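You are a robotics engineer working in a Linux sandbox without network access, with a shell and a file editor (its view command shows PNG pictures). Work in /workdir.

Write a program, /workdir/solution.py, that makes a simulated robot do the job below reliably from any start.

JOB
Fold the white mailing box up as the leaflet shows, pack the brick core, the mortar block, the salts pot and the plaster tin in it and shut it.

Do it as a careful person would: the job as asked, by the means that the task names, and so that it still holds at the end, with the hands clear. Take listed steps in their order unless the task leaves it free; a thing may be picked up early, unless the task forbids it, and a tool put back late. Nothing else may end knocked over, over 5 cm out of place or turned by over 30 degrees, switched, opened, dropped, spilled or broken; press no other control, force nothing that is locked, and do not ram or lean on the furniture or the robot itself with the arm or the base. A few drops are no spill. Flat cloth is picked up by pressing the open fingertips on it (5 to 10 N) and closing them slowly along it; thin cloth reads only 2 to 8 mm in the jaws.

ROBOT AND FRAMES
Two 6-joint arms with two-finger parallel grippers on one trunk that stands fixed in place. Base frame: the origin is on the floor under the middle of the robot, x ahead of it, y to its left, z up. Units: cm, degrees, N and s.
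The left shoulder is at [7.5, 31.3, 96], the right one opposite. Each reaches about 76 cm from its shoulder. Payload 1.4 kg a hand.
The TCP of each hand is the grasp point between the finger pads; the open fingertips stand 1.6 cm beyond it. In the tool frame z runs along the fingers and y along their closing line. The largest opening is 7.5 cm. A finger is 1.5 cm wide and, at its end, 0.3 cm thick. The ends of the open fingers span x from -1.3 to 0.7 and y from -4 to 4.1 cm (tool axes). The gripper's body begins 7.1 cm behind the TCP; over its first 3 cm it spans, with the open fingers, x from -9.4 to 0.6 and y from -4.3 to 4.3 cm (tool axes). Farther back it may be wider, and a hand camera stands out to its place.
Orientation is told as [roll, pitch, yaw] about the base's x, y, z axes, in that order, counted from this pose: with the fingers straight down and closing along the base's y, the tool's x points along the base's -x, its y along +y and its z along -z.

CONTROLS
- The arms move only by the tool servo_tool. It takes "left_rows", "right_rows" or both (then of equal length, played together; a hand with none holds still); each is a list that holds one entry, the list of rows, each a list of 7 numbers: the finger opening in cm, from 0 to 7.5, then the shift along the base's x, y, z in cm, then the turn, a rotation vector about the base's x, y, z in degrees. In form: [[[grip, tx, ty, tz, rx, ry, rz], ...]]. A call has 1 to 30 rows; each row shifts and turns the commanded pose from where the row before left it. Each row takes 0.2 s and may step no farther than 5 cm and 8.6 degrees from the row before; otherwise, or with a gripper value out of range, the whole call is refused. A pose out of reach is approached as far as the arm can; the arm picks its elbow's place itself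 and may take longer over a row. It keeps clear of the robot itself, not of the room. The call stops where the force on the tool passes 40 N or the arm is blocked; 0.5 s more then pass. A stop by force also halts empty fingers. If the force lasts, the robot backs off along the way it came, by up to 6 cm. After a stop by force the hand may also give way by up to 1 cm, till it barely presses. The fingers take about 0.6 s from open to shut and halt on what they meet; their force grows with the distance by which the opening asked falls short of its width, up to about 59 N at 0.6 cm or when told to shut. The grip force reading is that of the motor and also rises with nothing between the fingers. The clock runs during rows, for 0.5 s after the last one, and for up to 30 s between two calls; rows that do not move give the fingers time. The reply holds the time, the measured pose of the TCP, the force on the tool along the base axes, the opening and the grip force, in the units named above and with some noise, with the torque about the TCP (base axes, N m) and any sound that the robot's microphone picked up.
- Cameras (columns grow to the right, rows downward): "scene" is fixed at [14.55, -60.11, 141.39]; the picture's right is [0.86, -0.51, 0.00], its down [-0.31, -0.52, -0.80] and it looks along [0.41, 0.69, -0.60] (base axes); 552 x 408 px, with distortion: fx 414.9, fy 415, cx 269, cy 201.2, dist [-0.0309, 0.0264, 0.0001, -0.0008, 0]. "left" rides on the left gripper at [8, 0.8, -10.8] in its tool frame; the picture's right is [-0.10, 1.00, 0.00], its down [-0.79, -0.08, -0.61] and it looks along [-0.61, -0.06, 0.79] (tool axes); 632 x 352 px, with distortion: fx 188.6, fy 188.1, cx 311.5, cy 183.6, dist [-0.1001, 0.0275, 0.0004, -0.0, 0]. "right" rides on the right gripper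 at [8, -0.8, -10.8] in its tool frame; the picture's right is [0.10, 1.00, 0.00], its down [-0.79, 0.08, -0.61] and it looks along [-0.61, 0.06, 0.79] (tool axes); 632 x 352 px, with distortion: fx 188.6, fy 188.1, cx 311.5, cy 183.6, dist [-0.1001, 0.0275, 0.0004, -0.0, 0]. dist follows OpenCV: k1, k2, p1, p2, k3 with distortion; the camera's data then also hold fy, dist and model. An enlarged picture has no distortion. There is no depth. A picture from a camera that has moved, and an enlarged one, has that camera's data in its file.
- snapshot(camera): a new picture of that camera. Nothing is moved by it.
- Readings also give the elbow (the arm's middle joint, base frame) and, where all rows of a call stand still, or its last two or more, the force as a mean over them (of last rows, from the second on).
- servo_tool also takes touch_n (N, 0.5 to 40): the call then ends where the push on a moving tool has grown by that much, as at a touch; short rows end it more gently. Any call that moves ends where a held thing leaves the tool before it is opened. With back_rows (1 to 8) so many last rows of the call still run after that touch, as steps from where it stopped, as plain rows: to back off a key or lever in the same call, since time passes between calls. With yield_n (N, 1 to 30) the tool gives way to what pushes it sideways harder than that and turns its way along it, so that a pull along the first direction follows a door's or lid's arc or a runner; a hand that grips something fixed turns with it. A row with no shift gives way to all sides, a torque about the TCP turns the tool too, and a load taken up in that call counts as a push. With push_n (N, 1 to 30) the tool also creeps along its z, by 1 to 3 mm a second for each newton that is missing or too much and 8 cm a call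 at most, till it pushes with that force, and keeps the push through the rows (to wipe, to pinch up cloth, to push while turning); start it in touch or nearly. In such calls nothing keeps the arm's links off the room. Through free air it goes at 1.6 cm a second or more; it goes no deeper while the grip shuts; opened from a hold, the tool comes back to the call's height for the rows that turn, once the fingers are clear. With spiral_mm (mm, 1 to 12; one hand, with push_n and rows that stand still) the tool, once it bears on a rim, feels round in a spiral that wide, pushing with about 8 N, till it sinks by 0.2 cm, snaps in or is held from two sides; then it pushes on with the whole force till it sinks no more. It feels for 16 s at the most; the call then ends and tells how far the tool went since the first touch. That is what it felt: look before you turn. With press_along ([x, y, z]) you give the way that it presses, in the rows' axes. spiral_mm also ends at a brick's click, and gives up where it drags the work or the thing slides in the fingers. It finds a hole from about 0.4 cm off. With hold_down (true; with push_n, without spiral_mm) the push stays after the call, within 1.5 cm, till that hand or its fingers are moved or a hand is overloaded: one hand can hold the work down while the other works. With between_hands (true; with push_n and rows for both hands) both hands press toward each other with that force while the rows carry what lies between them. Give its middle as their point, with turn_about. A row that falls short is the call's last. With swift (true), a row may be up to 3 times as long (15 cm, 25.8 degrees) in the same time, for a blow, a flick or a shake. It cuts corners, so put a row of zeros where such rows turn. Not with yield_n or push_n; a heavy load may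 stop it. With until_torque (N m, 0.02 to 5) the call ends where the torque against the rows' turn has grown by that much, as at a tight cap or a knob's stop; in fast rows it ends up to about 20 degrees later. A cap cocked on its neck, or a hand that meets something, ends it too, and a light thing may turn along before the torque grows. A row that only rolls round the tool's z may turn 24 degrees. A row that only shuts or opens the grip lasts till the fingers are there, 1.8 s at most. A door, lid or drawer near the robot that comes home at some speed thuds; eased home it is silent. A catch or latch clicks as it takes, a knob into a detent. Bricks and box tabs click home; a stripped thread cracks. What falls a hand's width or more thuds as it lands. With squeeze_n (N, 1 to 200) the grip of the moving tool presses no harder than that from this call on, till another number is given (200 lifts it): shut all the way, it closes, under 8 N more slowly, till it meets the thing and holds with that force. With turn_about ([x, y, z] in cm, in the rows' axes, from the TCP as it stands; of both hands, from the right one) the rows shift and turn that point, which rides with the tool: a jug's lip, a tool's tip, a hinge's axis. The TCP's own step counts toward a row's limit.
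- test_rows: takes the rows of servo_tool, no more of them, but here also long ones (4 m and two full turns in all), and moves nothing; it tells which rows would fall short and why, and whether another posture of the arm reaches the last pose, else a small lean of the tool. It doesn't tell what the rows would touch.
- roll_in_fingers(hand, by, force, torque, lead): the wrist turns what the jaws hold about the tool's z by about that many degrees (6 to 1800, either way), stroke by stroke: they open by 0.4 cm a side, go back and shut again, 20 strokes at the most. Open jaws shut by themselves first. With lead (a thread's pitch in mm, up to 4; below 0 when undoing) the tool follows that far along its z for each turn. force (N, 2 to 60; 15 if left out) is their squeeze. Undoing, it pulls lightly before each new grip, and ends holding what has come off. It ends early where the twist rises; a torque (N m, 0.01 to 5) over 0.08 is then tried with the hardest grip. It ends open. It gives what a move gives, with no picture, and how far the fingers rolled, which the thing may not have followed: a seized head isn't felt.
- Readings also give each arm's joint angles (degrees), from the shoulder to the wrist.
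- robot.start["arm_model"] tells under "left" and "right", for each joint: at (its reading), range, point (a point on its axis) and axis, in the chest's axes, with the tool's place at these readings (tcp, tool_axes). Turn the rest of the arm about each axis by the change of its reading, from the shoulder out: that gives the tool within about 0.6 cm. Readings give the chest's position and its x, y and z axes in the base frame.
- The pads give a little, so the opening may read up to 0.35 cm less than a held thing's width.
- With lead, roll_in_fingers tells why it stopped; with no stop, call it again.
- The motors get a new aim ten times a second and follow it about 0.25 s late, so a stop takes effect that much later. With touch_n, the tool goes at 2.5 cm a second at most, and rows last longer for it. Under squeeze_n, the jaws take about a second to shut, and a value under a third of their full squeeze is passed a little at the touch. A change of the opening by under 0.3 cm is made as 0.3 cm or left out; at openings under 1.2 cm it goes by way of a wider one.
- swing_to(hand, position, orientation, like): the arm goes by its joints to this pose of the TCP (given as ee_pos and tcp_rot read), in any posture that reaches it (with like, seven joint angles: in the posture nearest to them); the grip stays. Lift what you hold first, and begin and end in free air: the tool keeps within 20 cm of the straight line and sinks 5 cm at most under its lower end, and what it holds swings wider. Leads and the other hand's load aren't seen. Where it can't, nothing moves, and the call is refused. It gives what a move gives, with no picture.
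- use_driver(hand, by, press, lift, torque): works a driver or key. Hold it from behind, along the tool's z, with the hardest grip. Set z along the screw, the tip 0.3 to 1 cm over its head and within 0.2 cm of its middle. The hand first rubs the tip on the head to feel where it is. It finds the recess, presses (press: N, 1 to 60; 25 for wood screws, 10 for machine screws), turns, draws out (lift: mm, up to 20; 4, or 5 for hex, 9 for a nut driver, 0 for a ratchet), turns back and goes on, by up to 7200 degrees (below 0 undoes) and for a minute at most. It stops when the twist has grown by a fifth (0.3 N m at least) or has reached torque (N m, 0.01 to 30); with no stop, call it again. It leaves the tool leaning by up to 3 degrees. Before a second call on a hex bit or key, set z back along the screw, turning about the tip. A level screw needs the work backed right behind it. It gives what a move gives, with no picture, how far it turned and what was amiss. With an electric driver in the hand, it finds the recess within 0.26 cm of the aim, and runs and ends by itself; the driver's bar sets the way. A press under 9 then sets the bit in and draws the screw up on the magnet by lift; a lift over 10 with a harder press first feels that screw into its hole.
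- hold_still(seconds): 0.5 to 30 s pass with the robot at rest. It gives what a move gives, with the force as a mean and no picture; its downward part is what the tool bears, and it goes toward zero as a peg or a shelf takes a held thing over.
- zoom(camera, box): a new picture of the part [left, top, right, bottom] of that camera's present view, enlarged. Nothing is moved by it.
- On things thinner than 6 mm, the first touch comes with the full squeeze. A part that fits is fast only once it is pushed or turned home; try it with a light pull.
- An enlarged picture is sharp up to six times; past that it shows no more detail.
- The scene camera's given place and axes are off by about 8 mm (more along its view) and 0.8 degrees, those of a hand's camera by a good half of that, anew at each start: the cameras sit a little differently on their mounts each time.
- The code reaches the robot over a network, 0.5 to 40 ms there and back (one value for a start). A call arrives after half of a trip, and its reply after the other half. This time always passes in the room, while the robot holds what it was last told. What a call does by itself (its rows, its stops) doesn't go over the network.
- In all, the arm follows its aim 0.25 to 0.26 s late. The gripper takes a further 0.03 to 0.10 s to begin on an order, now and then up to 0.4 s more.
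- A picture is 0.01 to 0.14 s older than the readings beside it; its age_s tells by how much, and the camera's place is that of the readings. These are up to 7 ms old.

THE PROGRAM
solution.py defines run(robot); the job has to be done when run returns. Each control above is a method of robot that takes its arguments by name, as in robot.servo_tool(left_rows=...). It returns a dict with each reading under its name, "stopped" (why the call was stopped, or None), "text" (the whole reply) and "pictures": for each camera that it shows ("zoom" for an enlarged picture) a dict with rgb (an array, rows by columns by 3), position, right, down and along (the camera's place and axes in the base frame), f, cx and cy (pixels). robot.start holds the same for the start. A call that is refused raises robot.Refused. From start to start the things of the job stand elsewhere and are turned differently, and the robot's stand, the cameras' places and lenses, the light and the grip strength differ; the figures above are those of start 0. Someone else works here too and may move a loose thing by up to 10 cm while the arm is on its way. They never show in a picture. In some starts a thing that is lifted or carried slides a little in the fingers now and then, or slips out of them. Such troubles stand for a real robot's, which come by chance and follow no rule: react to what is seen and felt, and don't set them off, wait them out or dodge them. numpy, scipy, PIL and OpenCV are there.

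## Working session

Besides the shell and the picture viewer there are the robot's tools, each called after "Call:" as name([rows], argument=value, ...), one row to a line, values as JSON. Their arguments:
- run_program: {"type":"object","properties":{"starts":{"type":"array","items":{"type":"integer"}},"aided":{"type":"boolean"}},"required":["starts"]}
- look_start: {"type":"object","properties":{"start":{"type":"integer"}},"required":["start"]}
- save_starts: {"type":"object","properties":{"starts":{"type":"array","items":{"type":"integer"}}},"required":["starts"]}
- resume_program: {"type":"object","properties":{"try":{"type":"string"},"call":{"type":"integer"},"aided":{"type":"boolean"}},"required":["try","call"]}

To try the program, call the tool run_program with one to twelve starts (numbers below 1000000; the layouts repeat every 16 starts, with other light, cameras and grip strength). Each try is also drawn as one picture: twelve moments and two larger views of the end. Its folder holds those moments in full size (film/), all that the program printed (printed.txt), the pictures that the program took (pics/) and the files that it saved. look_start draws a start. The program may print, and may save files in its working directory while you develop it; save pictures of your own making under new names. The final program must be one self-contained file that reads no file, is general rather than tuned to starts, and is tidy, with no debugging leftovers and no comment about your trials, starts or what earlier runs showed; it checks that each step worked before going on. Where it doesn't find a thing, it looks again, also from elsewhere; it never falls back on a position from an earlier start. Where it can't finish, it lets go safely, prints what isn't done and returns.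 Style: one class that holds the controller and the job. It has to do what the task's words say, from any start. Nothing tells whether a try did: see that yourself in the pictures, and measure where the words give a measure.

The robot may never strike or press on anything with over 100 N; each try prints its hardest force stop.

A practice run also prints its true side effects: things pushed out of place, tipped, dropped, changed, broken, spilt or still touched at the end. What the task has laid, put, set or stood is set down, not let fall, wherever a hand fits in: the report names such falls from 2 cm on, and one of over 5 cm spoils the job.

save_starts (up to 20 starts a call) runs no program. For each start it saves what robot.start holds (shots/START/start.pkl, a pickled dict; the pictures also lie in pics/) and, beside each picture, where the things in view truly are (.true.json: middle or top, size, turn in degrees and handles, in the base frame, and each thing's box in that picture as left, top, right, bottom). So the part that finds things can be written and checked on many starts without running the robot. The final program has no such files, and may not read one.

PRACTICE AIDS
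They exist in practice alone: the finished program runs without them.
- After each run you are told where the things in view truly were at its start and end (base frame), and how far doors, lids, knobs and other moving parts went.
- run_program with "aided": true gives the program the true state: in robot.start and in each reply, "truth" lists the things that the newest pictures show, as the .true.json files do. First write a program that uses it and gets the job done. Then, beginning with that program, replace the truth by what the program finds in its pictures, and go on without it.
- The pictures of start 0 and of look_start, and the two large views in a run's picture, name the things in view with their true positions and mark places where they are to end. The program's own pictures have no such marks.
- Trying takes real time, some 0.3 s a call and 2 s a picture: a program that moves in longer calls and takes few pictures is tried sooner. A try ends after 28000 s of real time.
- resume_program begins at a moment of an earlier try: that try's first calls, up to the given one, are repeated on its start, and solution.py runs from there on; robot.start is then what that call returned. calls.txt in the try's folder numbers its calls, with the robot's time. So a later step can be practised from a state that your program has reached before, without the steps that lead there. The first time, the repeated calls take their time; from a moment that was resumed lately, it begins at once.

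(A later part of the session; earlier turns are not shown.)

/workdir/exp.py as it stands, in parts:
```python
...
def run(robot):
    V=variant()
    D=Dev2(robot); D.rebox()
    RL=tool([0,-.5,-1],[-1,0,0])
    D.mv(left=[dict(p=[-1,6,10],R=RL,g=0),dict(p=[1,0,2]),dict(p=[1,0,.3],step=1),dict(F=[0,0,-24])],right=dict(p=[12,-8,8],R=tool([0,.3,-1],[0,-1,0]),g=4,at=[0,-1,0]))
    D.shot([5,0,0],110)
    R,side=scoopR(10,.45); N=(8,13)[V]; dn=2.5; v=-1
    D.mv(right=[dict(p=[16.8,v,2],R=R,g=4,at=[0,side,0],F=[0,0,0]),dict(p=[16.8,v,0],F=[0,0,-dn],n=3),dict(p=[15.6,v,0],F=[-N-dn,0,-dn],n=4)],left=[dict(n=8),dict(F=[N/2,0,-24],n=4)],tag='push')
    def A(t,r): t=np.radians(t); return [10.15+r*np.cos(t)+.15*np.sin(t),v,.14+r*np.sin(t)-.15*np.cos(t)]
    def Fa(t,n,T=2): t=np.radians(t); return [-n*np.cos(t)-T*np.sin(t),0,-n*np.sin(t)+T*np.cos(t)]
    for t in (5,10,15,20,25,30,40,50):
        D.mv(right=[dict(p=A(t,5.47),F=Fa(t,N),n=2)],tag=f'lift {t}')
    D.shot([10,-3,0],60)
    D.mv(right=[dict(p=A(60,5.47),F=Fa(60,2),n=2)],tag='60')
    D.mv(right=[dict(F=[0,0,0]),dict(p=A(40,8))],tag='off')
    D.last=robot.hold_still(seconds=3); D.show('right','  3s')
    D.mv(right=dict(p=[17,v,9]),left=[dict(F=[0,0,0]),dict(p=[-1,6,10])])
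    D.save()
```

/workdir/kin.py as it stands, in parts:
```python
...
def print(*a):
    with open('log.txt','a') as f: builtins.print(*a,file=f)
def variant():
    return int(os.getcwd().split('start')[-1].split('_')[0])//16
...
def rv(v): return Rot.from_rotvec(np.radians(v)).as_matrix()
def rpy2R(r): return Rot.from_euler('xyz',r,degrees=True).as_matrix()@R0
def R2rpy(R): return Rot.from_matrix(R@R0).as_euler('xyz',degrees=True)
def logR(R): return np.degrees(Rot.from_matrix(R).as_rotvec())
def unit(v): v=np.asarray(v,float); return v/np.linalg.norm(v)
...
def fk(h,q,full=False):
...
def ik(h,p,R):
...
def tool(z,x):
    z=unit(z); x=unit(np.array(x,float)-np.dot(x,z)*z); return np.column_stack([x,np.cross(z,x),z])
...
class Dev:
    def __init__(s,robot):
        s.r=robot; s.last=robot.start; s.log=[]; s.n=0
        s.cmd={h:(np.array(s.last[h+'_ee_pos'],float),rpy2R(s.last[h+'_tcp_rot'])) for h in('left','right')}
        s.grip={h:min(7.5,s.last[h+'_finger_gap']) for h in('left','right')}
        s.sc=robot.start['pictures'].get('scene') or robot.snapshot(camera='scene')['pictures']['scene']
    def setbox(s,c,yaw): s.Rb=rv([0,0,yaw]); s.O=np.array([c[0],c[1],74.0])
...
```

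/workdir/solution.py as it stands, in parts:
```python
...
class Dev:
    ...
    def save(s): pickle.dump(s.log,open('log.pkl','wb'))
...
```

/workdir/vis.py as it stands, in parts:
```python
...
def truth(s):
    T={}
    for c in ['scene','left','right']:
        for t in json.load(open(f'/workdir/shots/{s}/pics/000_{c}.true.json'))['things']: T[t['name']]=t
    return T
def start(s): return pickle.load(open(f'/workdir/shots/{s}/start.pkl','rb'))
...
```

```bash
cd /workdir && for s in 8 24; do cat runs/011_start$s/log.txt | cut -c1-170 | head -24; done
```

```text
 l 4.5 want 1.0 -0.0 0.3 is 0.35 0.63 0.12 dR 1 1 -0 Fz 23.9 g 0.0  >> box [0.  0.  0.1] -4.0 0 
 r 4.5 want 12.0 -8.0 8.0 is 11.73 -8.02 8.17 dR -0 -0 0 Fz -0.7 g 3.9  >> box [0.  0.  0.1] -4.0 0 
  shot 0 >> box [0.  0.  0.1] -4.0 0 
push l 6.7 want 1.0 -0.0 0.3 is 0.35 0.63 0.12 dR 1 1 -0 Fz 23.4 g 0.0   arm can: row 8 (row 8: the arm would meet the other arm; short by 0.6 cm and 1.0 degrees) >> box 
push r 6.7 want 15.6 -1.0 0.0 is 16.10 -1.39 0.18 dR -1 1 0 Fz 2.6 g 3.9   arm can: row 8 (row 8: the arm would meet the other arm; short by 0.6 cm and 1.0 degrees) >> bo
lift 5 r 7.7 want 15.6 -1.0 0.5 is 16.36 -1.53 0.17 dR -1 1 -0 Fz 2.1 g 3.89  >> box [0.  0.  0.1] -4.0 0 
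lift 10 r 8.6 want 15.6 -1.0 0.9 is 16.81 -0.99 0.22 dR -0 -1 -0 Fz -1.6 g 3.9  >> box [0.  0.  0.1] -4.0 0 
lift 15 r 9.6 want 15.5 -1.0 1.4 is 16.43 -1.14 0.19 dR -0 -0 0 Fz -0.4 g 3.9  >> box [0.  0.  0.1] -4.0 0 
lift 20 r 10.5 want 15.3 -1.0 1.9 is 16.36 -1.13 0.33 dR -0 -0 0 Fz -1.3 g 3.9  >> box [0.  0.  0.1] -4.0 0 
lift 25 r 11.4 want 15.2 -1.0 2.3 is 16.22 -1.22 0.69 dR -0 -0 0 Fz -1.8 g 3.9  >> box [0.  0.  0.1] -4.0 0 
lift 30 r 12.4 want 15.0 -1.0 2.7 is 16.09 -1.31 1.01 dR -0 -0 0 Fz -2.8 g 3.9  >> box [0.  0.  0.1] -4.0 0 
lift 40 r 13.5 want 14.4 -1.0 3.5 is 15.66 -1.44 1.44 dR -1 -0 0 Fz 0.2 g 3.9  >> box [0.  0.  0.1] -4.0 0 
lift 50 r 14.4 want 13.8 -1.0 4.2 is 15.38 -1.64 1.73 dR -1 -0 0 Fz -1.3 g 3.9  >> box [0.  0.  0.1] -4.0 0 
  shot 1 >> box [0.  0.  0.1] -4.0 0 
60 r 15.5 want 13.0 -1.0 4.8 is 17.93 -0.78 3.17 dR 2 -8 1 Fz -2.3 g 3.9  >> box [0.1 0.  0.1] -4.0 0 
off r 16.6 want 16.4 -1.0 5.2 is 24.64 0.21 6.22 dR 4 -16 1 Fz 0.0 g 3.9  >> box [0.1 0.  0.1] -4.0 0 
  3s r 20.1 want 16.4 -1.0 5.2 is 24.65 0.19 6.20 dR 4 -16 1 Fz 0.9 g 3.9  >> box [0.1 0.  0.1] -4.0 0 
 l 22.8 want -1.0 6.0 10.0 is -4.18 6.37 9.51 dR 1 6 -3 Fz -2.4 g 0.0  >> box [-0.6 -0.   0.2] -5.0 0 
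 r 22.8 want 17.0 -1.0 9.0 is 25.15 0.18 9.45 dR 4 -15 0 Fz 0.1 g 3.9  >> box [-0.6 -0.   0.2] -5.0 0 
 l 4.5 want 1.0 -0.0 0.3 is 0.34 0.53 0.18 dR 1 1 -1 Fz 25.4 g 0.0  >> box [0.  0.  0.1] -4.0 0 
 r 4.5 want 12.0 -8.0 8.0 is 11.68 -7.96 8.36 dR -0 0 0 Fz 1.0 g 3.88  >> box [0.  0.  0.1] -4.0 0 
  shot 0 >> box [0.  0.  0.1] -4.0 0 
push l 6.7 want 1.0 -0.0 0.3 is 0.33 0.54 0.17 dR 1 1 -1 Fz 24.3 g 0.0   arm can: row 8 (row 8: the arm would meet the other arm; short by 1.8 cm and 4.0 degrees) >> box 
push r 6.7 want 15.6 -1.0 0.0 is 16.31 -1.28 0.15 dR -1 1 -0 Fz 4.7 g 3.92   arm can: row 8 (row 8: the arm would meet the other arm; short by 1.8 cm and 4.0 degrees) >> 
lift 5 r 7.6 want 15.6 -1.0 0.5 is 16.56 -1.21 0.17 dR -1 0 -0 Fz 2.2 g 3.88  >> box [0.  0.  0.1] -4.0 0 
lift 10 r 8.5 want 15.6 -1.0 0.9 is 16.54 -1.22 0.16 dR -0 -0 -0 Fz 0.5 g 3.88  >> box [0.  0.  0.1] -4.0 0 
lift 15 r 9.4 want 15.5 -1.0 1.4 is 16.58 -1.22 0.20 dR -0 -0 -0 Fz -1.0 g 3.88  >> box [0.  0.  0.1] -4.0 0 
lift 20 r 10.3 want 15.3 -1.0 1.9 is 16.52 -1.23 0.21 dR -0 -0 0 Fz -0.6 g 3.88  >> box [0.  0.  0.1] -4.0 0 
lift 25 r 11.2 want 15.2 -1.0 2.3 is 16.43 -1.29 0.19 dR -0 -0 0 Fz -1.4 g 3.88  >> box [0.  0.  0.1] -4.0 0 
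lift 30 r 12.2 want 15.0 -1.0 2.7 is 16.20 -1.38 0.21 dR -1 -0 1 Fz -2.4 g 3.88  >> box [0.  0.  0.1] -4.0 0 
lift 40 r 13.1 want 14.4 -1.0 3.5 is 16.07 -1.80 0.45 dR -1 -1 1 Fz -1.8 g 3.88  >> box [0.  0.  0.1] -4.0 0 
lift 50 r 14.0 want 13.8 -1.0 4.2 is 16.18 -2.02 0.52 dR -1 -2 1 Fz -0.3 g 3.88  >> box [0.  0.  0.1] -4.0 0 
  shot 1 >> box [0.  0.  0.1] -4.0 0 
60 r 15.2 want 13.0 -1.0 4.8 is 22.01 0.40 3.24 dR 5 -17 2 Fz -2.6 g 3.88  >> box [0.  0.  0.1] -4.0 0 
off r 16.3 want 16.4 -1.0 5.2 is 28.40 1.13 6.23 dR 7 -25 2 Fz 1.6 g 3.88  >> box [0.  0.  0.1] -4.0 0 
  3s r 19.8 want 16.4 -1.0 5.2 is 28.42 1.09 6.22 dR 7 -25 2 Fz 0.8 g 3.88  >> box [0.  0.  0.1] -4.0 0 
 l 22.6 want -1.0 6.0 10.0 is -6.35 6.67 9.16 dR 2 9 -5 Fz -0.9 g 0.0  >> box [-1.6 -0.1  0.2] -5.0 0 
 r 22.6 want 17.0 -1.0 9.0 is 29.08 1.15 9.86 dR 7 -25 2 Fz 1.8 g 3.88  >> box [-1.6 -0.1  0.2] -5.0 0 
```

```bash
cd /workdir && sed -i 's/RL=tool(\[0,-.5,-1\],\[-1,0,0\])/RL=tool([.35,-.7,-1],[0,1,0])/; s/dict(p=\[1,0,2\]),dict(p=\[1,0,.3\],step=1)/dict(p=[-1,0,2]),dict(p=[-1,0,.6],step=1)/; s/scoopR(10,.45)/scoopR(10,.55)/; s/F=\[N\/2,0,-24\]/F=[N\/3,0,-24]/' exp.py && sed -i 's/RL=tool(\[.35,-.7,-1\],\[0,1,0\])/RL=tool([.3,-.7,-1],[-1,0,0])/' exp.py && cat kin.py exp.py > solution.py && cat > fake.py <<'EOF'
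# offline stand-in: kinematics only
import sys,pickle,numpy as np,importlib.util,json
sp=importlib.util.spec_from_file_location('sol','/workdir/solution.py'); S=importlib.util.module_from_spec(sp); sp.loader.exec_module(S)
import vis
class Fake:
    def __init__(s,n):
        s.start=vis.start(n%16); s.start['truth']=list(vis.truth(n%16).values()); s.cur=dict(s.start); s.t=0
        s.P={h:[np.array(s.start[h+'_ee_pos'],float),S.rpy2R(s.start[h+'_tcp_rot']),7.5] for h in('left','right')}
    def rep(s):
        d=dict(s.start); d.update(text='',stopped=None,clock=round(s.t,1))
        for h,(p,R,g) in s.P.items(): d[h+'_ee_pos']=list(p); d[h+'_tcp_rot']=list(S.R2rpy(R)); d[h+'_finger_gap']=g; d[h+'_joint angles']=list(np.insert(S.ik(h,p,R)[0],2,0))
        return d
    def servo_tool(s,**k):
        for h in s.P:
            for r in k.get(h+'_rows',[[]])[0]:
                s.P[h][0]=s.P[h][0]+r[1:4]; s.P[h][1]=S.rv(r[4:])@s.P[h][1]; s.P[h][2]=r[0]
        s.t+=.5+.2*max(len(k.get(h+'_rows',[[]])[0]) for h in s.P); return s.rep()
    def hold_still(s,seconds): s.t+=seconds; return s.rep()
    def zoom(s,**k): d=s.rep(); d['pictures']={'zoom':s.start['pictures']['scene']}; return d
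    def snapshot(s,**k): return s.rep()
n=int(sys.argv[1]); S.variant=lambda:n//16
import os; os.chdir('/tmp'); S.run(Fake(n))
EOF
python3 fake.py 24 | grep IK | head
```

```text
(no output)
```

Call:
run_program(starts=[8,24], aided=true)

```text
start 8: the program ran to its end; ended at 23 s after 16 calls; force stops 0; side effects: none; picture: runs/012_start8/film.png
truly, at the start (base frame, cm): white mailing box middle [34.5, -4.3, 74.1], turned -4.0 degrees; brick core middle [30.4, 44.7, 75.4], turned -50.0 degrees; white mailing box inside top [34.6, -4.1, 74.3], turned -4.0 degrees; mortar block middle [28.7, 33.0, 75.4], turned -94.0 degrees; salts pot middle [45.8, -27.7, 75.5], turned -62.0 degrees; plaster tin middle [36.7, -35.8, 75.3], turned -37.0 degrees; white mailing box front wall middle [33.8, -14.7, 74.1], turned to -0.0 degrees (shut 90.0, open 0.0); white mailing box lid middle [36.1, 16.0, 74.1], turned to 0.0 degrees (shut 90.0, open 0.0); white mailing box wall top middle [33.5, -17.8, 74.1], turned to -0.0 degrees (shut 90.0, open 0.0); white mailing box back wall middle [35.3, 6.1, 74.1], turned to -0.0 degrees (shut 90.0, open 0.0); white mailing box left lid wing middle [24.4, 17.2, 74.1], turned to 0.0 degrees (shut 90.0, open 0.0); white mailing box inner wall middle [33.3, -20.8, 74.1], turned to -0.0 degrees (shut 90.0, open 0.0); white mailing box left front ear middle [20.9, -13.6, 74.1], turned to -0.0 degrees (shut 90.0, open 0.0); white mailing box left back ear middle [22.5, 6.9, 74.1], turned to 0.0 degrees (shut 90.0, open 0.0); white mailing box left side middle [21.7, -3.3, 74.1], turned to 0.0 degrees (shut 90.0, open 0.0); white mailing box lid flap middle [36.8, 25.4, 74.1], turned to 0.0 degrees (shut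 90.0, open 0.0)
truly, at the end (base frame, cm): white mailing box middle [34.8, -4.8, 74.2], turned -4.0 degrees; brick core middle [30.4, 44.7, 75.4], turned -50.0 degrees; white mailing box inside top [34.8, -4.6, 74.3], turned -4.0 degrees; mortar block middle [28.7, 33.0, 75.4], turned -94.0 degrees; salts pot middle [45.8, -27.7, 75.5], turned -62.0 degrees; plaster tin middle [36.7, -35.8, 75.3], turned -37.0 degrees; white mailing box right side middle [47.7, -5.7, 74.3], turned to 3.8 degrees (shut 90.0, open 0.0); white mailing box back wall middle [35.6, 5.6, 74.2], turned to -0.0 degrees (shut 90.0, open 0.0); white mailing box right front ear middle [46.9, -16.0, 74.3], turned to 0.0 degrees (shut 90.0, open 0.0); white mailing box right back ear middle [48.4, 4.5, 74.3], turned to 0.0 degrees (shut 90.0, open 0.0); white mailing box left back ear middle [22.7, 6.4, 74.2], turned to 0.0 degrees (shut 90.0, open 0.0); white mailing box lid middle [36.3, 15.5, 74.1], turned to 0.0 degrees (shut 90.0, open 0.0); white mailing box left side middle [21.9, -3.8, 74.2], turned to 0.0 degrees (shut 90.0, open 0.0); white mailing box front wall middle [34.0, -15.2, 74.2], turned to 0.0 degrees (shut 90.0, open 0.0); white mailing box left lid wing middle [24.5, 16.7, 74.2], turned to 0.0 degrees (shut 90.0, open 0.0); white mailing box right lid wing middle [48.1, 15.0, 74.2], turned to 0.0 degrees (shut 90.0, open 0.0)
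truly, parts that move: white mailing box front wall turns from 90 (shut) to 0 (open) degrees: -0 at the start, -0 to -0 on the way, 0 at the end; white mailing box lid turns from 90 (shut) to 0 (open) degrees: 0 at the start, 0 to 0 on the way, 0 at the end; white mailing box wall top turns from 90 (shut) to 0 (open) degrees: -0 at the start, -0 to -0 on the way, -0 at the end; white mailing box back wall turns from 90 (shut) to 0 (open) degrees: -0 at the start, -0 to -0 on the way, -0 at the end; white mailing box left lid wing turns from 90 (shut) to 0 (open) degrees: 0 at the start, 0 to 0 on the way, 0 at the end; white mailing box inner wall turns from 90 (shut) to 0 (open) degrees: -0 at the start, -0 to -0 on the way, -0 at the end; white mailing box left front ear turns from 90 (shut) to 0 (open) degrees: -0 at the start, -0 to -0 on the way, 0 at the end; white mailing box left back ear turns from 90 (shut) to 0 (open) degrees: 0 at the start, 0 to 0 on the way, 0 at the end

start 24: the program ran to its end; ended at 24 s after 16 calls; force stops 0; side effects: none; picture: runs/012_start24/film.png
truly, at the start (base frame, cm): white mailing box middle [34.5, -4.3, 74.1], turned -4.0 degrees; brick core middle [30.4, 44.7, 75.4], turned -50.0 degrees; white mailing box inside top [34.6, -4.1, 74.3], turned -4.0 degrees; mortar block middle [28.7, 33.0, 75.4], turned -94.0 degrees; salts pot middle [45.8, -27.7, 75.5], turned -62.0 degrees; plaster tin middle [36.7, -35.8, 75.3], turned -37.0 degrees; white mailing box front wall middle [33.8, -14.7, 74.1], turned to -0.0 degrees (shut 90.0, open 0.0); white mailing box lid middle [36.1, 16.0, 74.1], turned to 0.0 degrees (shut 90.0, open 0.0); white mailing box back wall middle [35.3, 6.1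, 74.1], turned to -0.0 degrees (shut 90.0, open 0.0); white mailing box wall top middle [33.5, -17.8, 74.1], turned to -0.0 degrees (shut 90.0, open 0.0); white mailing box left lid wing middle [24.4, 17.2, 74.1], turned to 0.0 degrees (shut 90.0, open 0.0); white mailing box left back ear middle [22.5, 6.9, 74.1], turned to 0.0 degrees (shut 90.0, open 0.0); white mailing box left front ear middle [20.9, -13.6, 74.1], turned to -0.0 degrees (shut 90.0, open 0.0); white mailing box inner wall middle [33.3, -20.8, 74.1], turned to -0.0 degrees (shut 90.0, open 0.0); white mailing box left side middle [21.7, -3.3, 74.1], turned to 0.0 degrees (shut 90.0, open 0.0); white mailing box lid flap middle [36.8, 25.4, 74.1], turned to 0.0 degrees (shut 90.0, open 0.0)
truly, at the end (base frame, cm): white mailing box middle [33.6, -4.4, 74.2], turned -6.0 degrees; brick core middle [30.4, 44.7, 75.4], turned -50.0 degrees; white mailing box inside top [33.6, -4.2, 74.3], turned -6.0 degrees; mortar block middle [28.7, 33.0, 75.4], turned -94.0 degrees; salts pot middle [45.8, -27.7, 75.5], turned -62.0 degrees; plaster tin middle [36.7, -35.8, 75.3], turned -37.0 degrees; leaflet middle [70.1, 3.7, 87.3], turned -78.0 degrees; white mailing box right side middle [46.4, -5.7, 74.2], turned to 0.5 degrees (shut 90.0, open 0.0); white mailing box right back ear middle [47.5, 4.5, 74.2], turned to 0.0 degrees (shut 90.0, open 0.0); white mailing box right front ear middle [45.4, -15.9, 74.2], turned to 0.0 degrees (shut 90.0, open 0.0); white mailing box front wall middle [32.5, -14.8, 74.2], turned to 0.0 degrees (shut 90.0, open 0.0); white mailing box back wall middle [34.7, 6.0, 74.2], turned to 0.0 degrees (shut 90.0, open 0.0); white mailing box wall top middle [32.2, -17.8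, 74.2], turned to -0.0 degrees (shut 90.0, open 0.0); white mailing box left side middle [20.8, -3.0, 74.2], turned to 0.0 degrees (shut 90.0, open 0.0); white mailing box inner wall middle [31.9, -20.9, 74.2], turned to -0.0 degrees (shut 90.0, open 0.0); white mailing box left front ear middle [19.7, -13.3, 74.2], turned to 0.0 degrees (shut 90.0, open 0.0)
truly, parts that move: white mailing box front wall turns from 90 (shut) to 0 (open) degrees: -0 at the start, -0 to -0 on the way, 0 at the end; white mailing box lid turns from 90 (shut) to 0 (open) degrees: 0 at the start, 0 to 0 on the way, 0 at the end; white mailing box back wall turns from 90 (shut) to 0 (open) degrees: -0 at the start, -0 to -0 on the way, 0 at the end; white mailing box wall top turns from 90 (shut) to 0 (open) degrees: -0 at the start, -0 to -0 on the way, -0 at the end; white mailing box left lid wing turns from 90 (shut) to 0 (open) degrees: 0 at the start, 0 to 0 on the way, 0 at the end; white mailing box left back ear turns from 90 (shut) to 0 (open) degrees: 0 at the start, 0 to 0 on the way, 0 at the end; white mailing box left front ear turns from 90 (shut) to 0 (open) degrees: -0 at the start, -0 to -0 on the way, 0 at the end; white mailing box inner wall turns from 90 (shut) to 0 (open) degrees: -0 at the start, -0 to -0 on the way, -0 at the end
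```

```bash
cd /workdir && for s in 8 24; do cat runs/012_start$s/log.txt | cut -c1-150 | head -18; done
```

```text
 l 4.4 want -1.0 0.0 0.6 is -2.00 0.47 0.55 dR 1 2 -1 Fz 24.2 g 0.0  can: row 19 (row 19: the arm would meet the robot's body; short by 1.8 cm and 3.0
 r 4.4 want 12.0 -8.0 8.0 is 11.72 -8.04 8.17 dR -0 -0 -0 Fz -0.7 g 3.9  can: row 19 (row 19: the arm would meet the robot's body; short by 1.8 cm and
  shot 0 >> box [ 0.1 -0.1  0.1] -4.0 0 
push l 7.5 want -1.0 0.0 0.6 is -1.65 0.46 0.65 dR 1 2 -0 Fz 24.3 g 0.0  >> box [ 0.1 -0.1  0.1] -4.0 0 
push r 7.5 want 15.6 -1.0 0.0 is 15.24 -1.25 0.12 dR -1 1 0 Fz 2.2 g 3.98  >> box [ 0.1 -0.1  0.1] -4.0 0 
lift 5 r 8.4 want 15.6 -1.0 0.5 is 15.39 -1.21 0.17 dR -1 1 -0 Fz -3.2 g 3.97  >> box [ 0.1 -0.1  0.1] -4.0 0 
lift 10 r 9.3 want 15.6 -1.0 0.9 is 15.38 -1.24 0.41 dR -1 0 0 Fz -2.8 g 3.98  >> box [ 0.1 -0.1  0.1] -4.0 0 rs=3
lift 15 r 10.2 want 15.5 -1.0 1.4 is 15.35 -1.25 0.53 dR -1 0 0 Fz -2.6 g 3.98  >> box [ 0.1 -0.1  0.1] -4.0 0 rs=4
lift 20 r 11.2 want 15.3 -1.0 1.9 is 15.33 -1.25 0.83 dR -1 0 0 Fz -2.0 g 3.98  >> box [ 0.1 -0.1  0.1] -4.0 0 rs=7
lift 25 r 12.1 want 15.2 -1.0 2.3 is 15.26 -1.25 1.09 dR -0 -0 0 Fz -2.6 g 3.98  >> box [ 0.1 -0.1  0.1] -4.0 0 rs=10
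lift 30 r 13.0 want 15.0 -1.0 2.7 is 15.24 -1.27 1.14 dR -0 -0 0 Fz -3.3 g 3.98  >> box [ 0.  -0.1  0.1] -4.0 0 rs=10
lift 40 r 13.9 want 14.4 -1.0 3.5 is 15.08 -1.32 1.72 dR -1 -1 0 Fz -3.2 g 3.98  >> box [ 0.  -0.1  0.1] -4.0 0 rs=17
lift 50 r 14.8 want 13.8 -1.0 4.2 is 8.25 -2.52 1.57 dR -5 11 0 Fz -1.0 g 3.9  >> box [ 0.  -0.1  0.1] -4.0 0 rs=4
  shot 1 >> box [ 0.  -0.1  0.1] -4.0 0 rs=4
60 r 15.9 want 13.0 -1.0 4.8 is 10.03 -1.50 3.42 dR -2 6 0 Fz -1.4 g 3.9  >> box [ 0.  -0.1  0.1] -4.0 0 rs=4
off r 17.0 want 16.4 -1.0 5.2 is 15.99 -0.87 5.29 dR 0 0 0 Fz 0.0 g 3.9  >> box [ 0.  -0.1  0.1] -4.0 0 rs=4
  3s r 20.6 want 16.4 -1.0 5.2 is 16.02 -0.88 5.32 dR 0 0 0 Fz -0.1 g 3.9  >> box [ 0.  -0.1  0.1] -4.0 0 rs=4
 l 23.3 want -1.0 6.0 10.0 is 0.21 4.52 10.48 dR -3 -2 1 Fz -2.9 g 0.0  >> box [ 0.3 -0.5  0.2] -4.0 0 rs=4
 l 4.4 want -1.0 0.0 0.6 is -2.12 0.42 0.54 dR 1 2 -1 Fz 25.4 g 0.0  can: row 19 (row 19: the arm would meet the robot's body; short by 1.7 cm and 3.0
 r 4.4 want 12.0 -8.0 8.0 is 11.55 -8.12 8.25 dR -0 0 -0 Fz 0.6 g 3.88  can: row 19 (row 19: the arm would meet the robot's body; short by 1.7 cm and 
  shot 0 >> box [ 0.1 -0.1  0.1] -4.0 0 
push l 7.4 want -1.0 0.0 0.6 is -1.50 0.51 0.66 dR 1 2 -0 Fz 26.1 g 0.0  >> box [ 0.1 -0.1  0.1] -4.0 0 
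push r 7.4 want 15.6 -1.0 0.0 is 14.87 -1.25 -0.04 dR -1 1 0 Fz 2.6 g 4.03  >> box [ 0.1 -0.1  0.1] -4.0 0 
lift 5 r 8.8 want 15.6 -1.0 0.5 is 16.60 -0.76 0.29 dR -0 -3 1 Fz -0.5 g 3.88 stopped in row 2 (right hand): the arm was blocked (hand on something ou
lift 10 r 9.7 want 15.6 -1.0 0.9 is 15.47 -1.36 0.18 dR -1 0 0 Fz -0.1 g 3.88  >> box [-0.3 -0.1  0.2] -5.0 0 rs=1
lift 15 r 10.7 want 15.5 -1.0 1.4 is 15.07 -1.53 0.23 dR -2 1 0 Fz -0.4 g 3.88  >> box [-0.7 -0.1  0.2] -6.0 0 rs=1
lift 20 r 11.6 want 15.3 -1.0 1.9 is 14.92 -1.60 0.23 dR -2 1 1 Fz -1.3 g 3.88  >> box [-0.8 -0.2  0.2] -6.0 0 rs=1
lift 25 r 12.5 want 15.2 -1.0 2.3 is 14.87 -1.79 0.26 dR -2 1 1 Fz -1.7 g 3.92  >> box [-0.9 -0.2  0.1] -6.0 0 rs=1
lift 30 r 13.4 want 15.0 -1.0 2.7 is 14.80 -1.94 0.38 dR -3 1 1 Fz -1.8 g 3.92  >> box [-0.9 -0.2  0.2] -6.0 0 rs=1
lift 40 r 14.3 want 14.4 -1.0 3.5 is 14.26 -2.50 0.59 dR -4 1 1 Fz -2.2 g 3.88  >> box [-0.9 -0.2  0.1] -6.0 0 rs=1
lift 50 r 15.3 want 13.8 -1.0 4.2 is 14.04 -2.82 0.73 dR -4 -0 1 Fz -2.1 g 3.88  >> box [-0.9 -0.2  0.1] -6.0 0 
  shot 1 >> box [-0.9 -0.2  0.1] -6.0 0 
60 r 16.6 want 13.0 -1.0 4.8 is 20.23 -0.19 3.64 dR 3 -16 1 Fz -1.2 g 3.88  >> box [-0.9 -0.2  0.1] -6.0 0 
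off r 17.7 want 16.4 -1.0 5.2 is 26.25 0.31 6.03 dR 5 -23 1 Fz 0.5 g 3.88  >> box [-0.9 -0.2  0.1] -6.0 0 
  3s r 21.2 want 16.4 -1.0 5.2 is 26.29 0.23 6.04 dR 5 -23 1 Fz 0.5 g 3.88  >> box [-0.9 -0.2  0.1] -6.0 0 
 l 23.9 want -1.0 6.0 10.0 is 3.07 -2.78 17.93 dR -21 -6 -3 Fz -2.8 g 0.0  >> box [-0.9 -0.2  0.2] -6.0 0 
```

```bash
cd /workdir
cat > lay.py <<'EOF'
import numpy as np,cv2,vis
from PIL import Image
H=[(0,-19.1),(3.85,-19.1),(4.1,-19.4),(7.1,-19.4),(7.35,-19.1),(9.55,-19.1),(9.85,-13.3),(10.25,-13.3),(10.25,-7.6),(10.5,-7.6),(10.5,-13.3),(14.4,-13.3),(15.4,-11.3),(15.4,-7.4),(15.62,-7.4),(15.62,7.3),(15.42,7.3),(15.42,11.3),(14.45,13.3),(10.5,13.3),(10.5,7.3),(10.15,7.3),(10.15,13.1),(9.75,13.15),(9.75,13.8),(10.6,14),(11.5,14.55),(12.5,15.65),(13.5,17.15),(14.35,18.95),(14.35,25.05),(9.8,26.85),(9.8,27.5),(9.2,27.55),(8.05,32.25),(0,32.25)]
O=np.array(H+[(-a,b) for a,b in H[::-1]])
ims=[];S=3
for s in range(16):
    T=vis.truth(s);st=vis.start(s)
    im=vis.top(st['pictures']['scene'],5,90,-55,60,S).copy()
    b=T['white mailing box'];a=np.radians(b['yaw']);R=np.array([[np.cos(a),-np.sin(a)],[np.sin(a),np.cos(a)]])
    P=O@R.T+b['centre'][:2]; px=lambda P:np.int32(np.stack([(60-P[...,1])*S,(90-P[...,0])*S],-1))
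    cv2.polylines(im,[px(P)],True,(0,255,0),1)
    for n in('brick core','mortar block','salts pot','plaster tin'):
        if n in T: cv2.circle(im,tuple(int(v) for v in px(np.array(T[n]['centre'][:2]))),7,(255,0,0),1)
    for x in(20,40,60): cv2.line(im,(0,(90-x)*S),(12,(90-x)*S),(255,255,0),1)
    cv2.putText(im,f"{s}: {b['centre'][0]:.0f},{b['centre'][1]:.0f} {b['yaw']:.0f}",(2,14),0,.5,(255,255,0),1)
    ims.append(im)
Image.fromarray(np.vstack([np.hstack(ims[i:i+4]) for i in range(0,16,4)])).save('/tmp/a.png')
EOF
python3 lay.py
```

```text
(no output)
```

View /tmp/a.png

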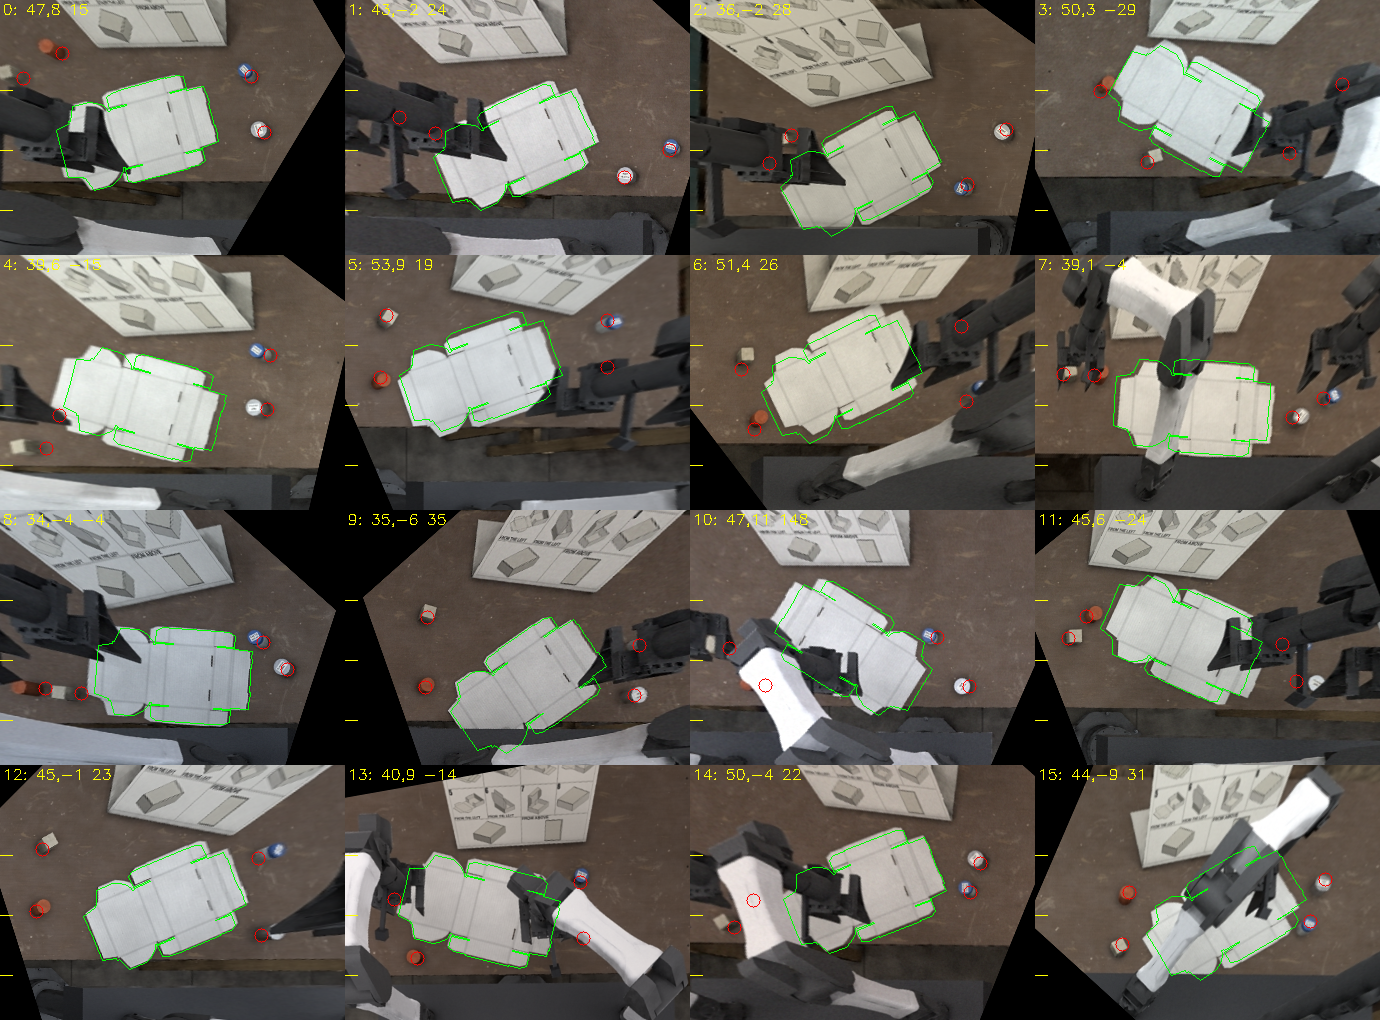

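```bash
cd /workdir && cat > exp.py <<'EOF'
def rndR(rng,h,p,tmax=55):
    for _ in range(200):
        a=rng.uniform(0,2*np.pi); t=np.radians(tmax*np.sqrt(rng.uniform())); z=np.array([np.sin(t)*np.cos(a),np.sin(t)*np.sin(a),-np.cos(t)])
        b=rng.uniform(0,2*np.pi); R=tool(z,[np.cos(b),np.sin(b),0])
        if ik(h,p,R)[1]>6: return R
def run(robot):
    V=variant(); rng=np.random.default_rng(V); out=[]
    cur={h:(np.array(robot.start[h+'_ee_pos'],float),rpy2R(robot.start[h+'_tcp_rot'])) for h in('left','right')}
    g={'left':7.5,'right':7.5}
    while len(out)<700:
        body=len(out)%3==0
        P={}
        if body:
            h='left' if rng.uniform()<.5 else 'right'; sg=1 if h=='left' else -1
            p=np.array([rng.uniform(32,40),sg*rng.uniform(-14,22),74+rng.uniform(1,22)]); R=rndR(rng,h,p)
            if R is None: continue
            P[h]=(p,R,np.array([-.8,0,0]))
        else:
            c=np.array([rng.uniform(34,50),rng.uniform(-8,8),0]); a=rng.uniform(-1.2,1.2); d=np.array([np.sin(a),np.cos(a),0])
            ok=True
            for h,sg in(('left',1),('right',-1)):
                p=c+sg*d*14+[0,0,74+rng.choice([2,2,5,10,16])+rng.uniform(0,2)]; R=rndR(rng,h,p,40)
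                if R is None: ok=False
                P[h]=(p,R,-sg*d*.48)
            if not ok: continue
        rows={}
        for h,(p,R,d) in P.items():
            rows[h+'_rows']=[[[7.5,*(p-cur[h][0]),*logR(R@cur[h][1].T)]]+[[7.5,*d,0,0,0]]*29]
        try: r=robot.test_rows(**rows); t=r['text']
        except robot.Refused as e: t='REF '+str(e)
        out.append((P,t))
        if len(out)<5: print(t[:700])
    pickle.dump(out,open('probe.pkl','wb'))
EOF
cat kin.py exp.py > solution.py
```

```text
(no output)
```

Call:
run_program(starts=[8,24])

```text
start 8: the program ran to its end; ended at 7 s after 700 calls; force stops 0; side effects: none; picture: runs/013_start8/film.png
truly, at the start (base frame, cm): white mailing box middle [34.5, -4.3, 74.1], turned -4.0 degrees; brick core middle [30.4, 44.7, 75.4], turned -50.0 degrees; white mailing box inside top [34.6, -4.1, 74.3], turned -4.0 degrees; mortar block middle [28.7, 33.0, 75.4], turned -94.0 degrees; salts pot middle [45.8, -27.7, 75.5], turned -62.0 degrees; plaster tin middle [36.7, -35.8, 75.3], turned -37.0 degrees; white mailing box front wall middle [33.8, -14.7, 74.1], turned to -0.0 degrees (shut 90.0, open 0.0); white mailing box lid middle [36.1, 16.0, 74.1], turned to 0.0 degrees (shut 90.0, open 0.0); white mailing box wall top middle [33.5, -17.8, 74.1], turned to -0.0 degrees (shut 90.0, open 0.0); white mailing box back wall middle [35.3, 6.1, 74.1], turned to -0.0 degrees (shut 90.0, open 0.0); white mailing box left lid wing middle [24.4, 17.2, 74.1], turned to 0.0 degrees (shut 90.0, open 0.0); white mailing box inner wall middle [33.3, -20.8, 74.1], turned to -0.0 degrees (shut 90.0, open 0.0); white mailing box left front ear middle [20.9, -13.6, 74.1], turned to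 -0.0 degrees (shut 90.0, open 0.0); white mailing box left back ear middle [22.5, 6.9, 74.1], turned to 0.0 degrees (shut 90.0, open 0.0); white mailing box left side middle [21.7, -3.3, 74.1], turned to 0.0 degrees (shut 90.0, open 0.0); white mailing box lid flap middle [36.8, 25.4, 74.1], turned to 0.0 degrees (shut 90.0, open 0.0)
truly, at the end (base frame, cm): white mailing box middle [34.5, -4.3, 74.1], turned -4.0 degrees; brick core middle [30.4, 44.7, 75.4], turned -50.0 degrees; white mailing box inside top [34.6, -4.1, 74.3], turned -4.0 degrees; mortar block middle [28.7, 33.0, 75.4], turned -94.0 degrees; salts pot middle [45.8, -27.7, 75.5], turned -62.0 degrees; plaster tin middle [36.7, -35.8, 75.3], turned -37.0 degrees; white mailing box front wall middle [33.8, -14.7, 74.1], turned to -0.0 degrees (shut 90.0, open 0.0); white mailing box lid middle [36.1, 16.0, 74.1], turned to 0.0 degrees (shut 90.0, open 0.0); white mailing box wall top middle [33.5, -17.8, 74.1], turned to -0.0 degrees (shut 90.0, open 0.0); white mailing box back wall middle [35.3, 6.1, 74.1], turned to -0.0 degrees (shut 90.0, open 0.0); white mailing box left lid wing middle [24.4, 17.2, 74.1], turned to 0.0 degrees (shut 90.0, open 0.0); white mailing box inner wall middle [33.3, -20.8, 74.1], turned to -0.0 degrees (shut 90.0, open 0.0); white mailing box left front ear middle [20.9, -13.6, 74.1], turned to -0.0 degrees (shut 90.0, open 0.0); white mailing box left back ear middle [22.5, 6.9, 74.1], turned to 0.0 degrees (shut 90.0, open 0.0); white mailing box left side middle [21.7, -3.3, 74.1], turned to 0.0 degrees (shut 90.0, open 0.0); white mailing box lid flap middle [36.8, 25.4, 74.1], turned to 0.0 degrees (shut 90.0, open 0.0)
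truly, parts that move: white mailing box front wall turns from 90 (shut) to 0 (open) degrees: -0 at the start, -0 to -0 on the way, -0 at the end; white mailing box lid turns from 90 (shut) to 0 (open) degrees: 0 at the start, 0 to 0 on the way, 0 at the end; white mailing box wall top turns from 90 (shut) to 0 (open) degrees: -0 at the start, -0 to -0 on the way, -0 at the end; white mailing box back wall turns from 90 (shut) to 0 (open) degrees: -0 at the start, -0 to -0 on the way, -0 at the end; white mailing box left lid wing turns from 90 (shut) to 0 (open) degrees: 0 at the start, 0 to 0 on the way, 0 at the end; white mailing box inner wall turns from 90 (shut) to 0 (open) degrees: -0 at the start, -0 to -0 on the way, -0 at the end; white mailing box left front ear turns from 90 (shut) to 0 (open) degrees: -0 at the start, -0 to -0 on the way, -0 at the end; white mailing box left back ear turns from 90 (shut) to 0 (open) degrees: 0 at the start, 0 to 0 on the way, 0 at the end

start 24: the program ran to its end; ended at 1 s after 700 calls; force stops 0; side effects: none; picture: runs/013_start24/film.png
truly, at the start (base frame, cm): white mailing box middle [34.5, -4.3, 74.1], turned -4.0 degrees; brick core middle [30.4, 44.7, 75.4], turned -50.0 degrees; white mailing box inside top [34.6, -4.1, 74.3], turned -4.0 degrees; mortar block middle [28.7, 33.0, 75.4], turned -94.0 degrees; salts pot middle [45.8, -27.7, 75.5], turned -62.0 degrees; plaster tin middle [36.7, -35.8, 75.3], turned -37.0 degrees; white mailing box front wall middle [33.8, -14.7, 74.1], turned to -0.0 degrees (shut 90.0, open 0.0); white mailing box lid middle [36.1, 16.0, 74.1], turned to 0.0 degrees (shut 90.0, open 0.0); white mailing box back wall middle [35.3, 6.1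, 74.1], turned to -0.0 degrees (shut 90.0, open 0.0); white mailing box wall top middle [33.5, -17.8, 74.1], turned to -0.0 degrees (shut 90.0, open 0.0); white mailing box left lid wing middle [24.4, 17.2, 74.1], turned to 0.0 degrees (shut 90.0, open 0.0); white mailing box left back ear middle [22.5, 6.9, 74.1], turned to 0.0 degrees (shut 90.0, open 0.0); white mailing box left front ear middle [20.9, -13.6, 74.1], turned to -0.0 degrees (shut 90.0, open 0.0); white mailing box inner wall middle [33.3, -20.8, 74.1], turned to -0.0 degrees (shut 90.0, open 0.0); white mailing box left side middle [21.7, -3.3, 74.1], turned to 0.0 degrees (shut 90.0, open 0.0); white mailing box lid flap middle [36.8, 25.4, 74.1], turned to 0.0 degrees (shut 90.0, open 0.0)
truly, at the end (base frame, cm): white mailing box middle [34.5, -4.3, 74.1], turned -4.0 degrees; brick core middle [30.4, 44.7, 75.4], turned -50.0 degrees; white mailing box inside top [34.6, -4.1, 74.3], turned -4.0 degrees; mortar block middle [28.7, 33.0, 75.4], turned -94.0 degrees; salts pot middle [45.8, -27.7, 75.5], turned -62.0 degrees; plaster tin middle [36.7, -35.8, 75.3], turned -37.0 degrees; white mailing box front wall middle [33.8, -14.7, 74.1], turned to -0.0 degrees (shut 90.0, open 0.0); white mailing box lid middle [36.1, 16.0, 74.1], turned to 0.0 degrees (shut 90.0, open 0.0); white mailing box back wall middle [35.3, 6.1, 74.1], turned to -0.0 degrees (shut 90.0, open 0.0); white mailing box wall top middle [33.5, -17.8, 74.1], turned to -0.0 degrees (shut 90.0, open 0.0); white mailing box left lid wing middle [24.4, 17.2, 74.1], turned to 0.0 degrees (shut 90.0, open 0.0); white mailing box left back ear middle [22.5, 6.9, 74.1], turned to 0.0 degrees (shut 90.0, open 0.0); white mailing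 box left front ear middle [20.9, -13.6, 74.1], turned to -0.0 degrees (shut 90.0, open 0.0); white mailing box inner wall middle [33.3, -20.8, 74.1], turned to -0.0 degrees (shut 90.0, open 0.0); white mailing box left side middle [21.7, -3.3, 74.1], turned to 0.0 degrees (shut 90.0, open 0.0); white mailing box lid flap middle [36.8, 25.4, 74.1], turned to 0.0 degrees (shut 90.0, open 0.0)
truly, parts that move: white mailing box front wall turns from 90 (shut) to 0 (open) degrees: -0 at the start, -0 to -0 on the way, -0 at the end; white mailing box lid turns from 90 (shut) to 0 (open) degrees: 0 at the start, 0 to 0 on the way, 0 at the end; white mailing box back wall turns from 90 (shut) to 0 (open) degrees: -0 at the start, -0 to -0 on the way, -0 at the end; white mailing box wall top turns from 90 (shut) to 0 (open) degrees: -0 at the start, -0 to -0 on the way, -0 at the end; white mailing box left lid wing turns from 90 (shut) to 0 (open) degrees: 0 at the start, 0 to 0 on the way, 0 at the end; white mailing box left back ear turns from 90 (shut) to 0 (open) degrees: 0 at the start, 0 to 0 on the way, 0 at the end; white mailing box left front ear turns from 90 (shut) to 0 (open) degrees: -0 at the start, -0 to -0 on the way, -0 at the end; white mailing box inner wall turns from 90 (shut) to 0 (open) degrees: -0 at the start, -0 to -0 on the way, -0 at the end
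```

```bash
cd /workdir; cat runs/013_start8/log.txt | head -30; cat runs/013_start8/printed.txt | tail -5
```

```text
right hand would fall short: row 1, 2, 3, 4, 5, 6, 7, 8, 9, 10, 11, 12, 13, 14, 15, 16, 17, 18, 19, 20, 21, 22, 23, 24, 25, 26, 27, 28, 29, 30 (row 1: the arm would meet the other arm; short by 16.4 cm and 75.0 degrees; no clear posture reaches the last pose from here)
left hand would fall short: row 1, 2, 3, 4, 5, 6, 7 (row 1: the arm would meet the robot's body; short by 3.0 cm and 26.0 degrees; no clear posture reaches the last pose from here; it does with the tool turned by [-14.0, -21.0, -17.0] degrees about the base axes)
right hand would fall short: row 24 (row 24: the arm would meet the other arm; short by 0.3 cm and 0.0 degrees; another posture of the arm reaches the last pose)
left hand would fall short: row 29, 30 (row 29: joint 4 at its end (1 is at the shoulder); short by 0.6 cm and 0.0 degrees; no clear posture reaches the last pose from here; it does with the tool turned by [-6.0, -13.0, 5.0] degrees about the base axes)
right hand would fall short: row 21 (row 21: the arm would meet the other arm; short by 0.4 cm and 0.0 degrees; another posture of the arm reaches the last pose)
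right hand would fall short: row 29, 30 (row 29: the arm would meet the robot's body; short by 0.6 cm and 0.0 degrees; no clear posture reaches the last pose from here)
```

```bash
cd /workdir && cat > fitcol.py <<'EOF'
import pickle,re,numpy as np
from kin import *
from scipy.optimize import least_squares
D=sum([pickle.load(open(f'runs/013_start{s}/probe.pkl','rb')) for s in(8,24)],[])
def frames(h,p,R):
    q,m=ik(h,p,R); p,R,(S,E,W,C),ax=fk(h,q,True); t=ax[1]
    F=[]
    for o,e in((S,E),(E,W),(W,C)):
        a=unit(e-o); F.append((o,np.column_stack([a,t,np.cross(a,t)])))
    F.append((p,R)); return F
arm=[];body=[]
for P,t in D:
    ev=[(int(m.group(3)),m.group(4),m.group(1)) for m in re.finditer(r'(left|right) hand would fall short: row ([\d, ]+) \(row (\d+): ([^;]+);',t)]
    k,why=(min(ev)[:2] if ev else (31,'none'))
    if k==1: continue
    hit=('other arm' in why) if len(P)==2 else ('body' in why)
    a=k-1.5 if hit else k-2
    (arm if len(P)==2 else body).append(({h:frames(h,p+d*a,R) for h,(p,R,d) in P.items()},hit))
print(len(arm),sum(a[1] for a in arm),len(body),sum(a[1] for a in body))
pickle.dump((arm,body),open('/tmp/col.pkl','wb'))
# spheres along capsules: (frame, a, b, r)
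C0=[(0,[0,0,0],[26,0,0],4),(1,[0,0,0],[25,0,0],4),(2,[0,0,0],[7.4,0,0],3.5),(3,[-4.4,0,-17],[-4.4,0,-10],3.3),
(3,[-7.5,-2.5,-7.5],[-7.5,2.5,-7.5],2.2),(3,[-1.5,-2.5,-7.5],[-1.5,2.5,-7.5],2.2),(3,[0,4,1],[-2,4,-5],1),(3,[0,-4,1],[-2,-4,-5],1),(3,[9,0,-11.6],[0,0,-12],1.6)]
x0=np.array([[*a,*b,r] for f,a,b,r in C0],float); fr=[c[0] for c in C0]
def segs(F,x):
    O=np.array([[f[i][0] for i in fr] for f in F]); R=np.array([[f[i][1] for i in fr] for f in F]); return O,R
def pts(OR,x): O,R=OR; return O+np.einsum('nkij,kj->nki',R,x[:,:3]),O+np.einsum('nkij,kj->nki',R,x[:,3:6])
def sd(a,b,c,d):
    u=b-a;v=d-c;w=a-c;A=(u*u).sum(-1)+1e-9;B=(u*v).sum(-1);Cc=(v*v).sum(-1)+1e-9;Dd=(u*w).sum(-1);E=(v*w).sum(-1)
    s=np.clip((B*E-Cc*Dd)/(A*Cc-B*B+1e-9),0,1);t=np.clip((B*s+E)/Cc,0,1);s=np.clip((B*t-Dd)/A,0,1)
    return np.linalg.norm(w+s[...,None]*u-t[...,None]*v,axis=-1)
L=segs([a[0]['left'] for a in arm],x0);Rr=segs([a[0]['right'] for a in arm],x0);hit=np.array([a[1] for a in arm])
def dist(x):
    a,b=pts(L,x);c,d=pts(Rr,x); return (sd(a[:,:,None],b[:,:,None],c[:,None],d[:,None])-x[:,6][:,None]-x[:,6][None]).reshape(len(a),-1)
def res(v):
    x=v.reshape(-1,7); d=dist(x).min(1); return np.r_[np.where(hit,d,np.minimum(d,0)),.15*(v-x0.ravel())]
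d=dist(x0).min(1); print('init',np.percentile(d[hit],[5,25,50,75,95]))
r=least_squares(res,x0.ravel(),loss='soft_l1',f_scale=.5); x=r.x.reshape(-1,7); d=dist(x)
print(np.round(x,1)); print(np.percentile(d.min(1)[hit],[1,5,25,50,75,95,99]),np.percentile(d.min(1)[~hit],[0,5]))
k=d.argmin(1)[hit]; print(np.bincount(np.r_[k//len(x),k%len(x)]))
np.save('/tmp/caps.npy',x)
Bf=segs([list(a[0].values())[0] for a in body],x); hb=np.array([a[1] for a in body]); a,b=pts(Bf,x)
S=a[:,:,None]+(b-a)[:,:,None]*np.linspace(0,1,7)[:,None]
def bd(v):
    o=[]
    for (x1,y1,z0,z1) in v.reshape(-1,4):
        q=np.stack([S[...,0]-x1,np.abs(S[...,1])-y1,np.maximum(S[...,2]-z1,z0-S[...,2])],-1)
        o.append((np.linalg.norm(np.maximum(q,0),axis=-1)+np.minimum(q.max(-1),0)-x[:,6][None,:,None])[:,1:].min((1,2)))
    return np.min(o,0)
v0=np.array([15,36,86,90, 8,8,60,140.])
r=least_squares(lambda v:np.r_[np.where(hb,bd(v),np.minimum(bd(v),0)),.03*(v-v0)],v0,loss='soft_l1',f_scale=.5); print(np.round(r.x,1)); d=bd(r.x); print(np.percentile(d[hb],[1,5,25,50,75,95,99]),np.percentile(d[~hb],[0,5]))
EOF
python3 fitcol.py
```

```text
815 211 322 205
init [-2.60504994 -0.75334248  1.27523264  3.12104709  6.01714336]
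[[ -0.    0.   -0.   25.7  -0.6  -0.1   3. ]
 [  0.6  -0.4  -3.4  36.4  -0.4   5.    0.1]
 [  0.5   0.5  -1.4  20.4   0.5   6.7   0.1]
 [ -4.1   0.  -17.7  -4.7  -0.1  -5.5   0. ]
 [ -6.2 -21.8  -8.  -19.2   9.7  -0.8   0.2]
 [  2.6 -24.9  -8.   -1.8   7.1  -8.5   0.1]
 [  6.3  11.6  14.  -10.9   4.7 -11.3   0.1]
 [  4.   -4.3  14.   -9.7  -9.2 -16.6   0.1]
 [ 25.4  -1.2 -10.4  -1.4   3.6 -16.2   0.2]]
[-0.3048642  -0.24665993 -0.057035    0.15825362  0.52494128  1.37701994
  2.16075415] [-0.39309573 -0.23958739]
[  0  19  47  21 102  64  64  55  50]
[ 28.   41.1  88.   88.2  21.8   0.   60.  140. ]
[-0.24822834 -0.20969405 -0.11576537  0.0126748   0.18192793  0.49273688
  0.91547439] [-0.30688515 -0.22776338]
```

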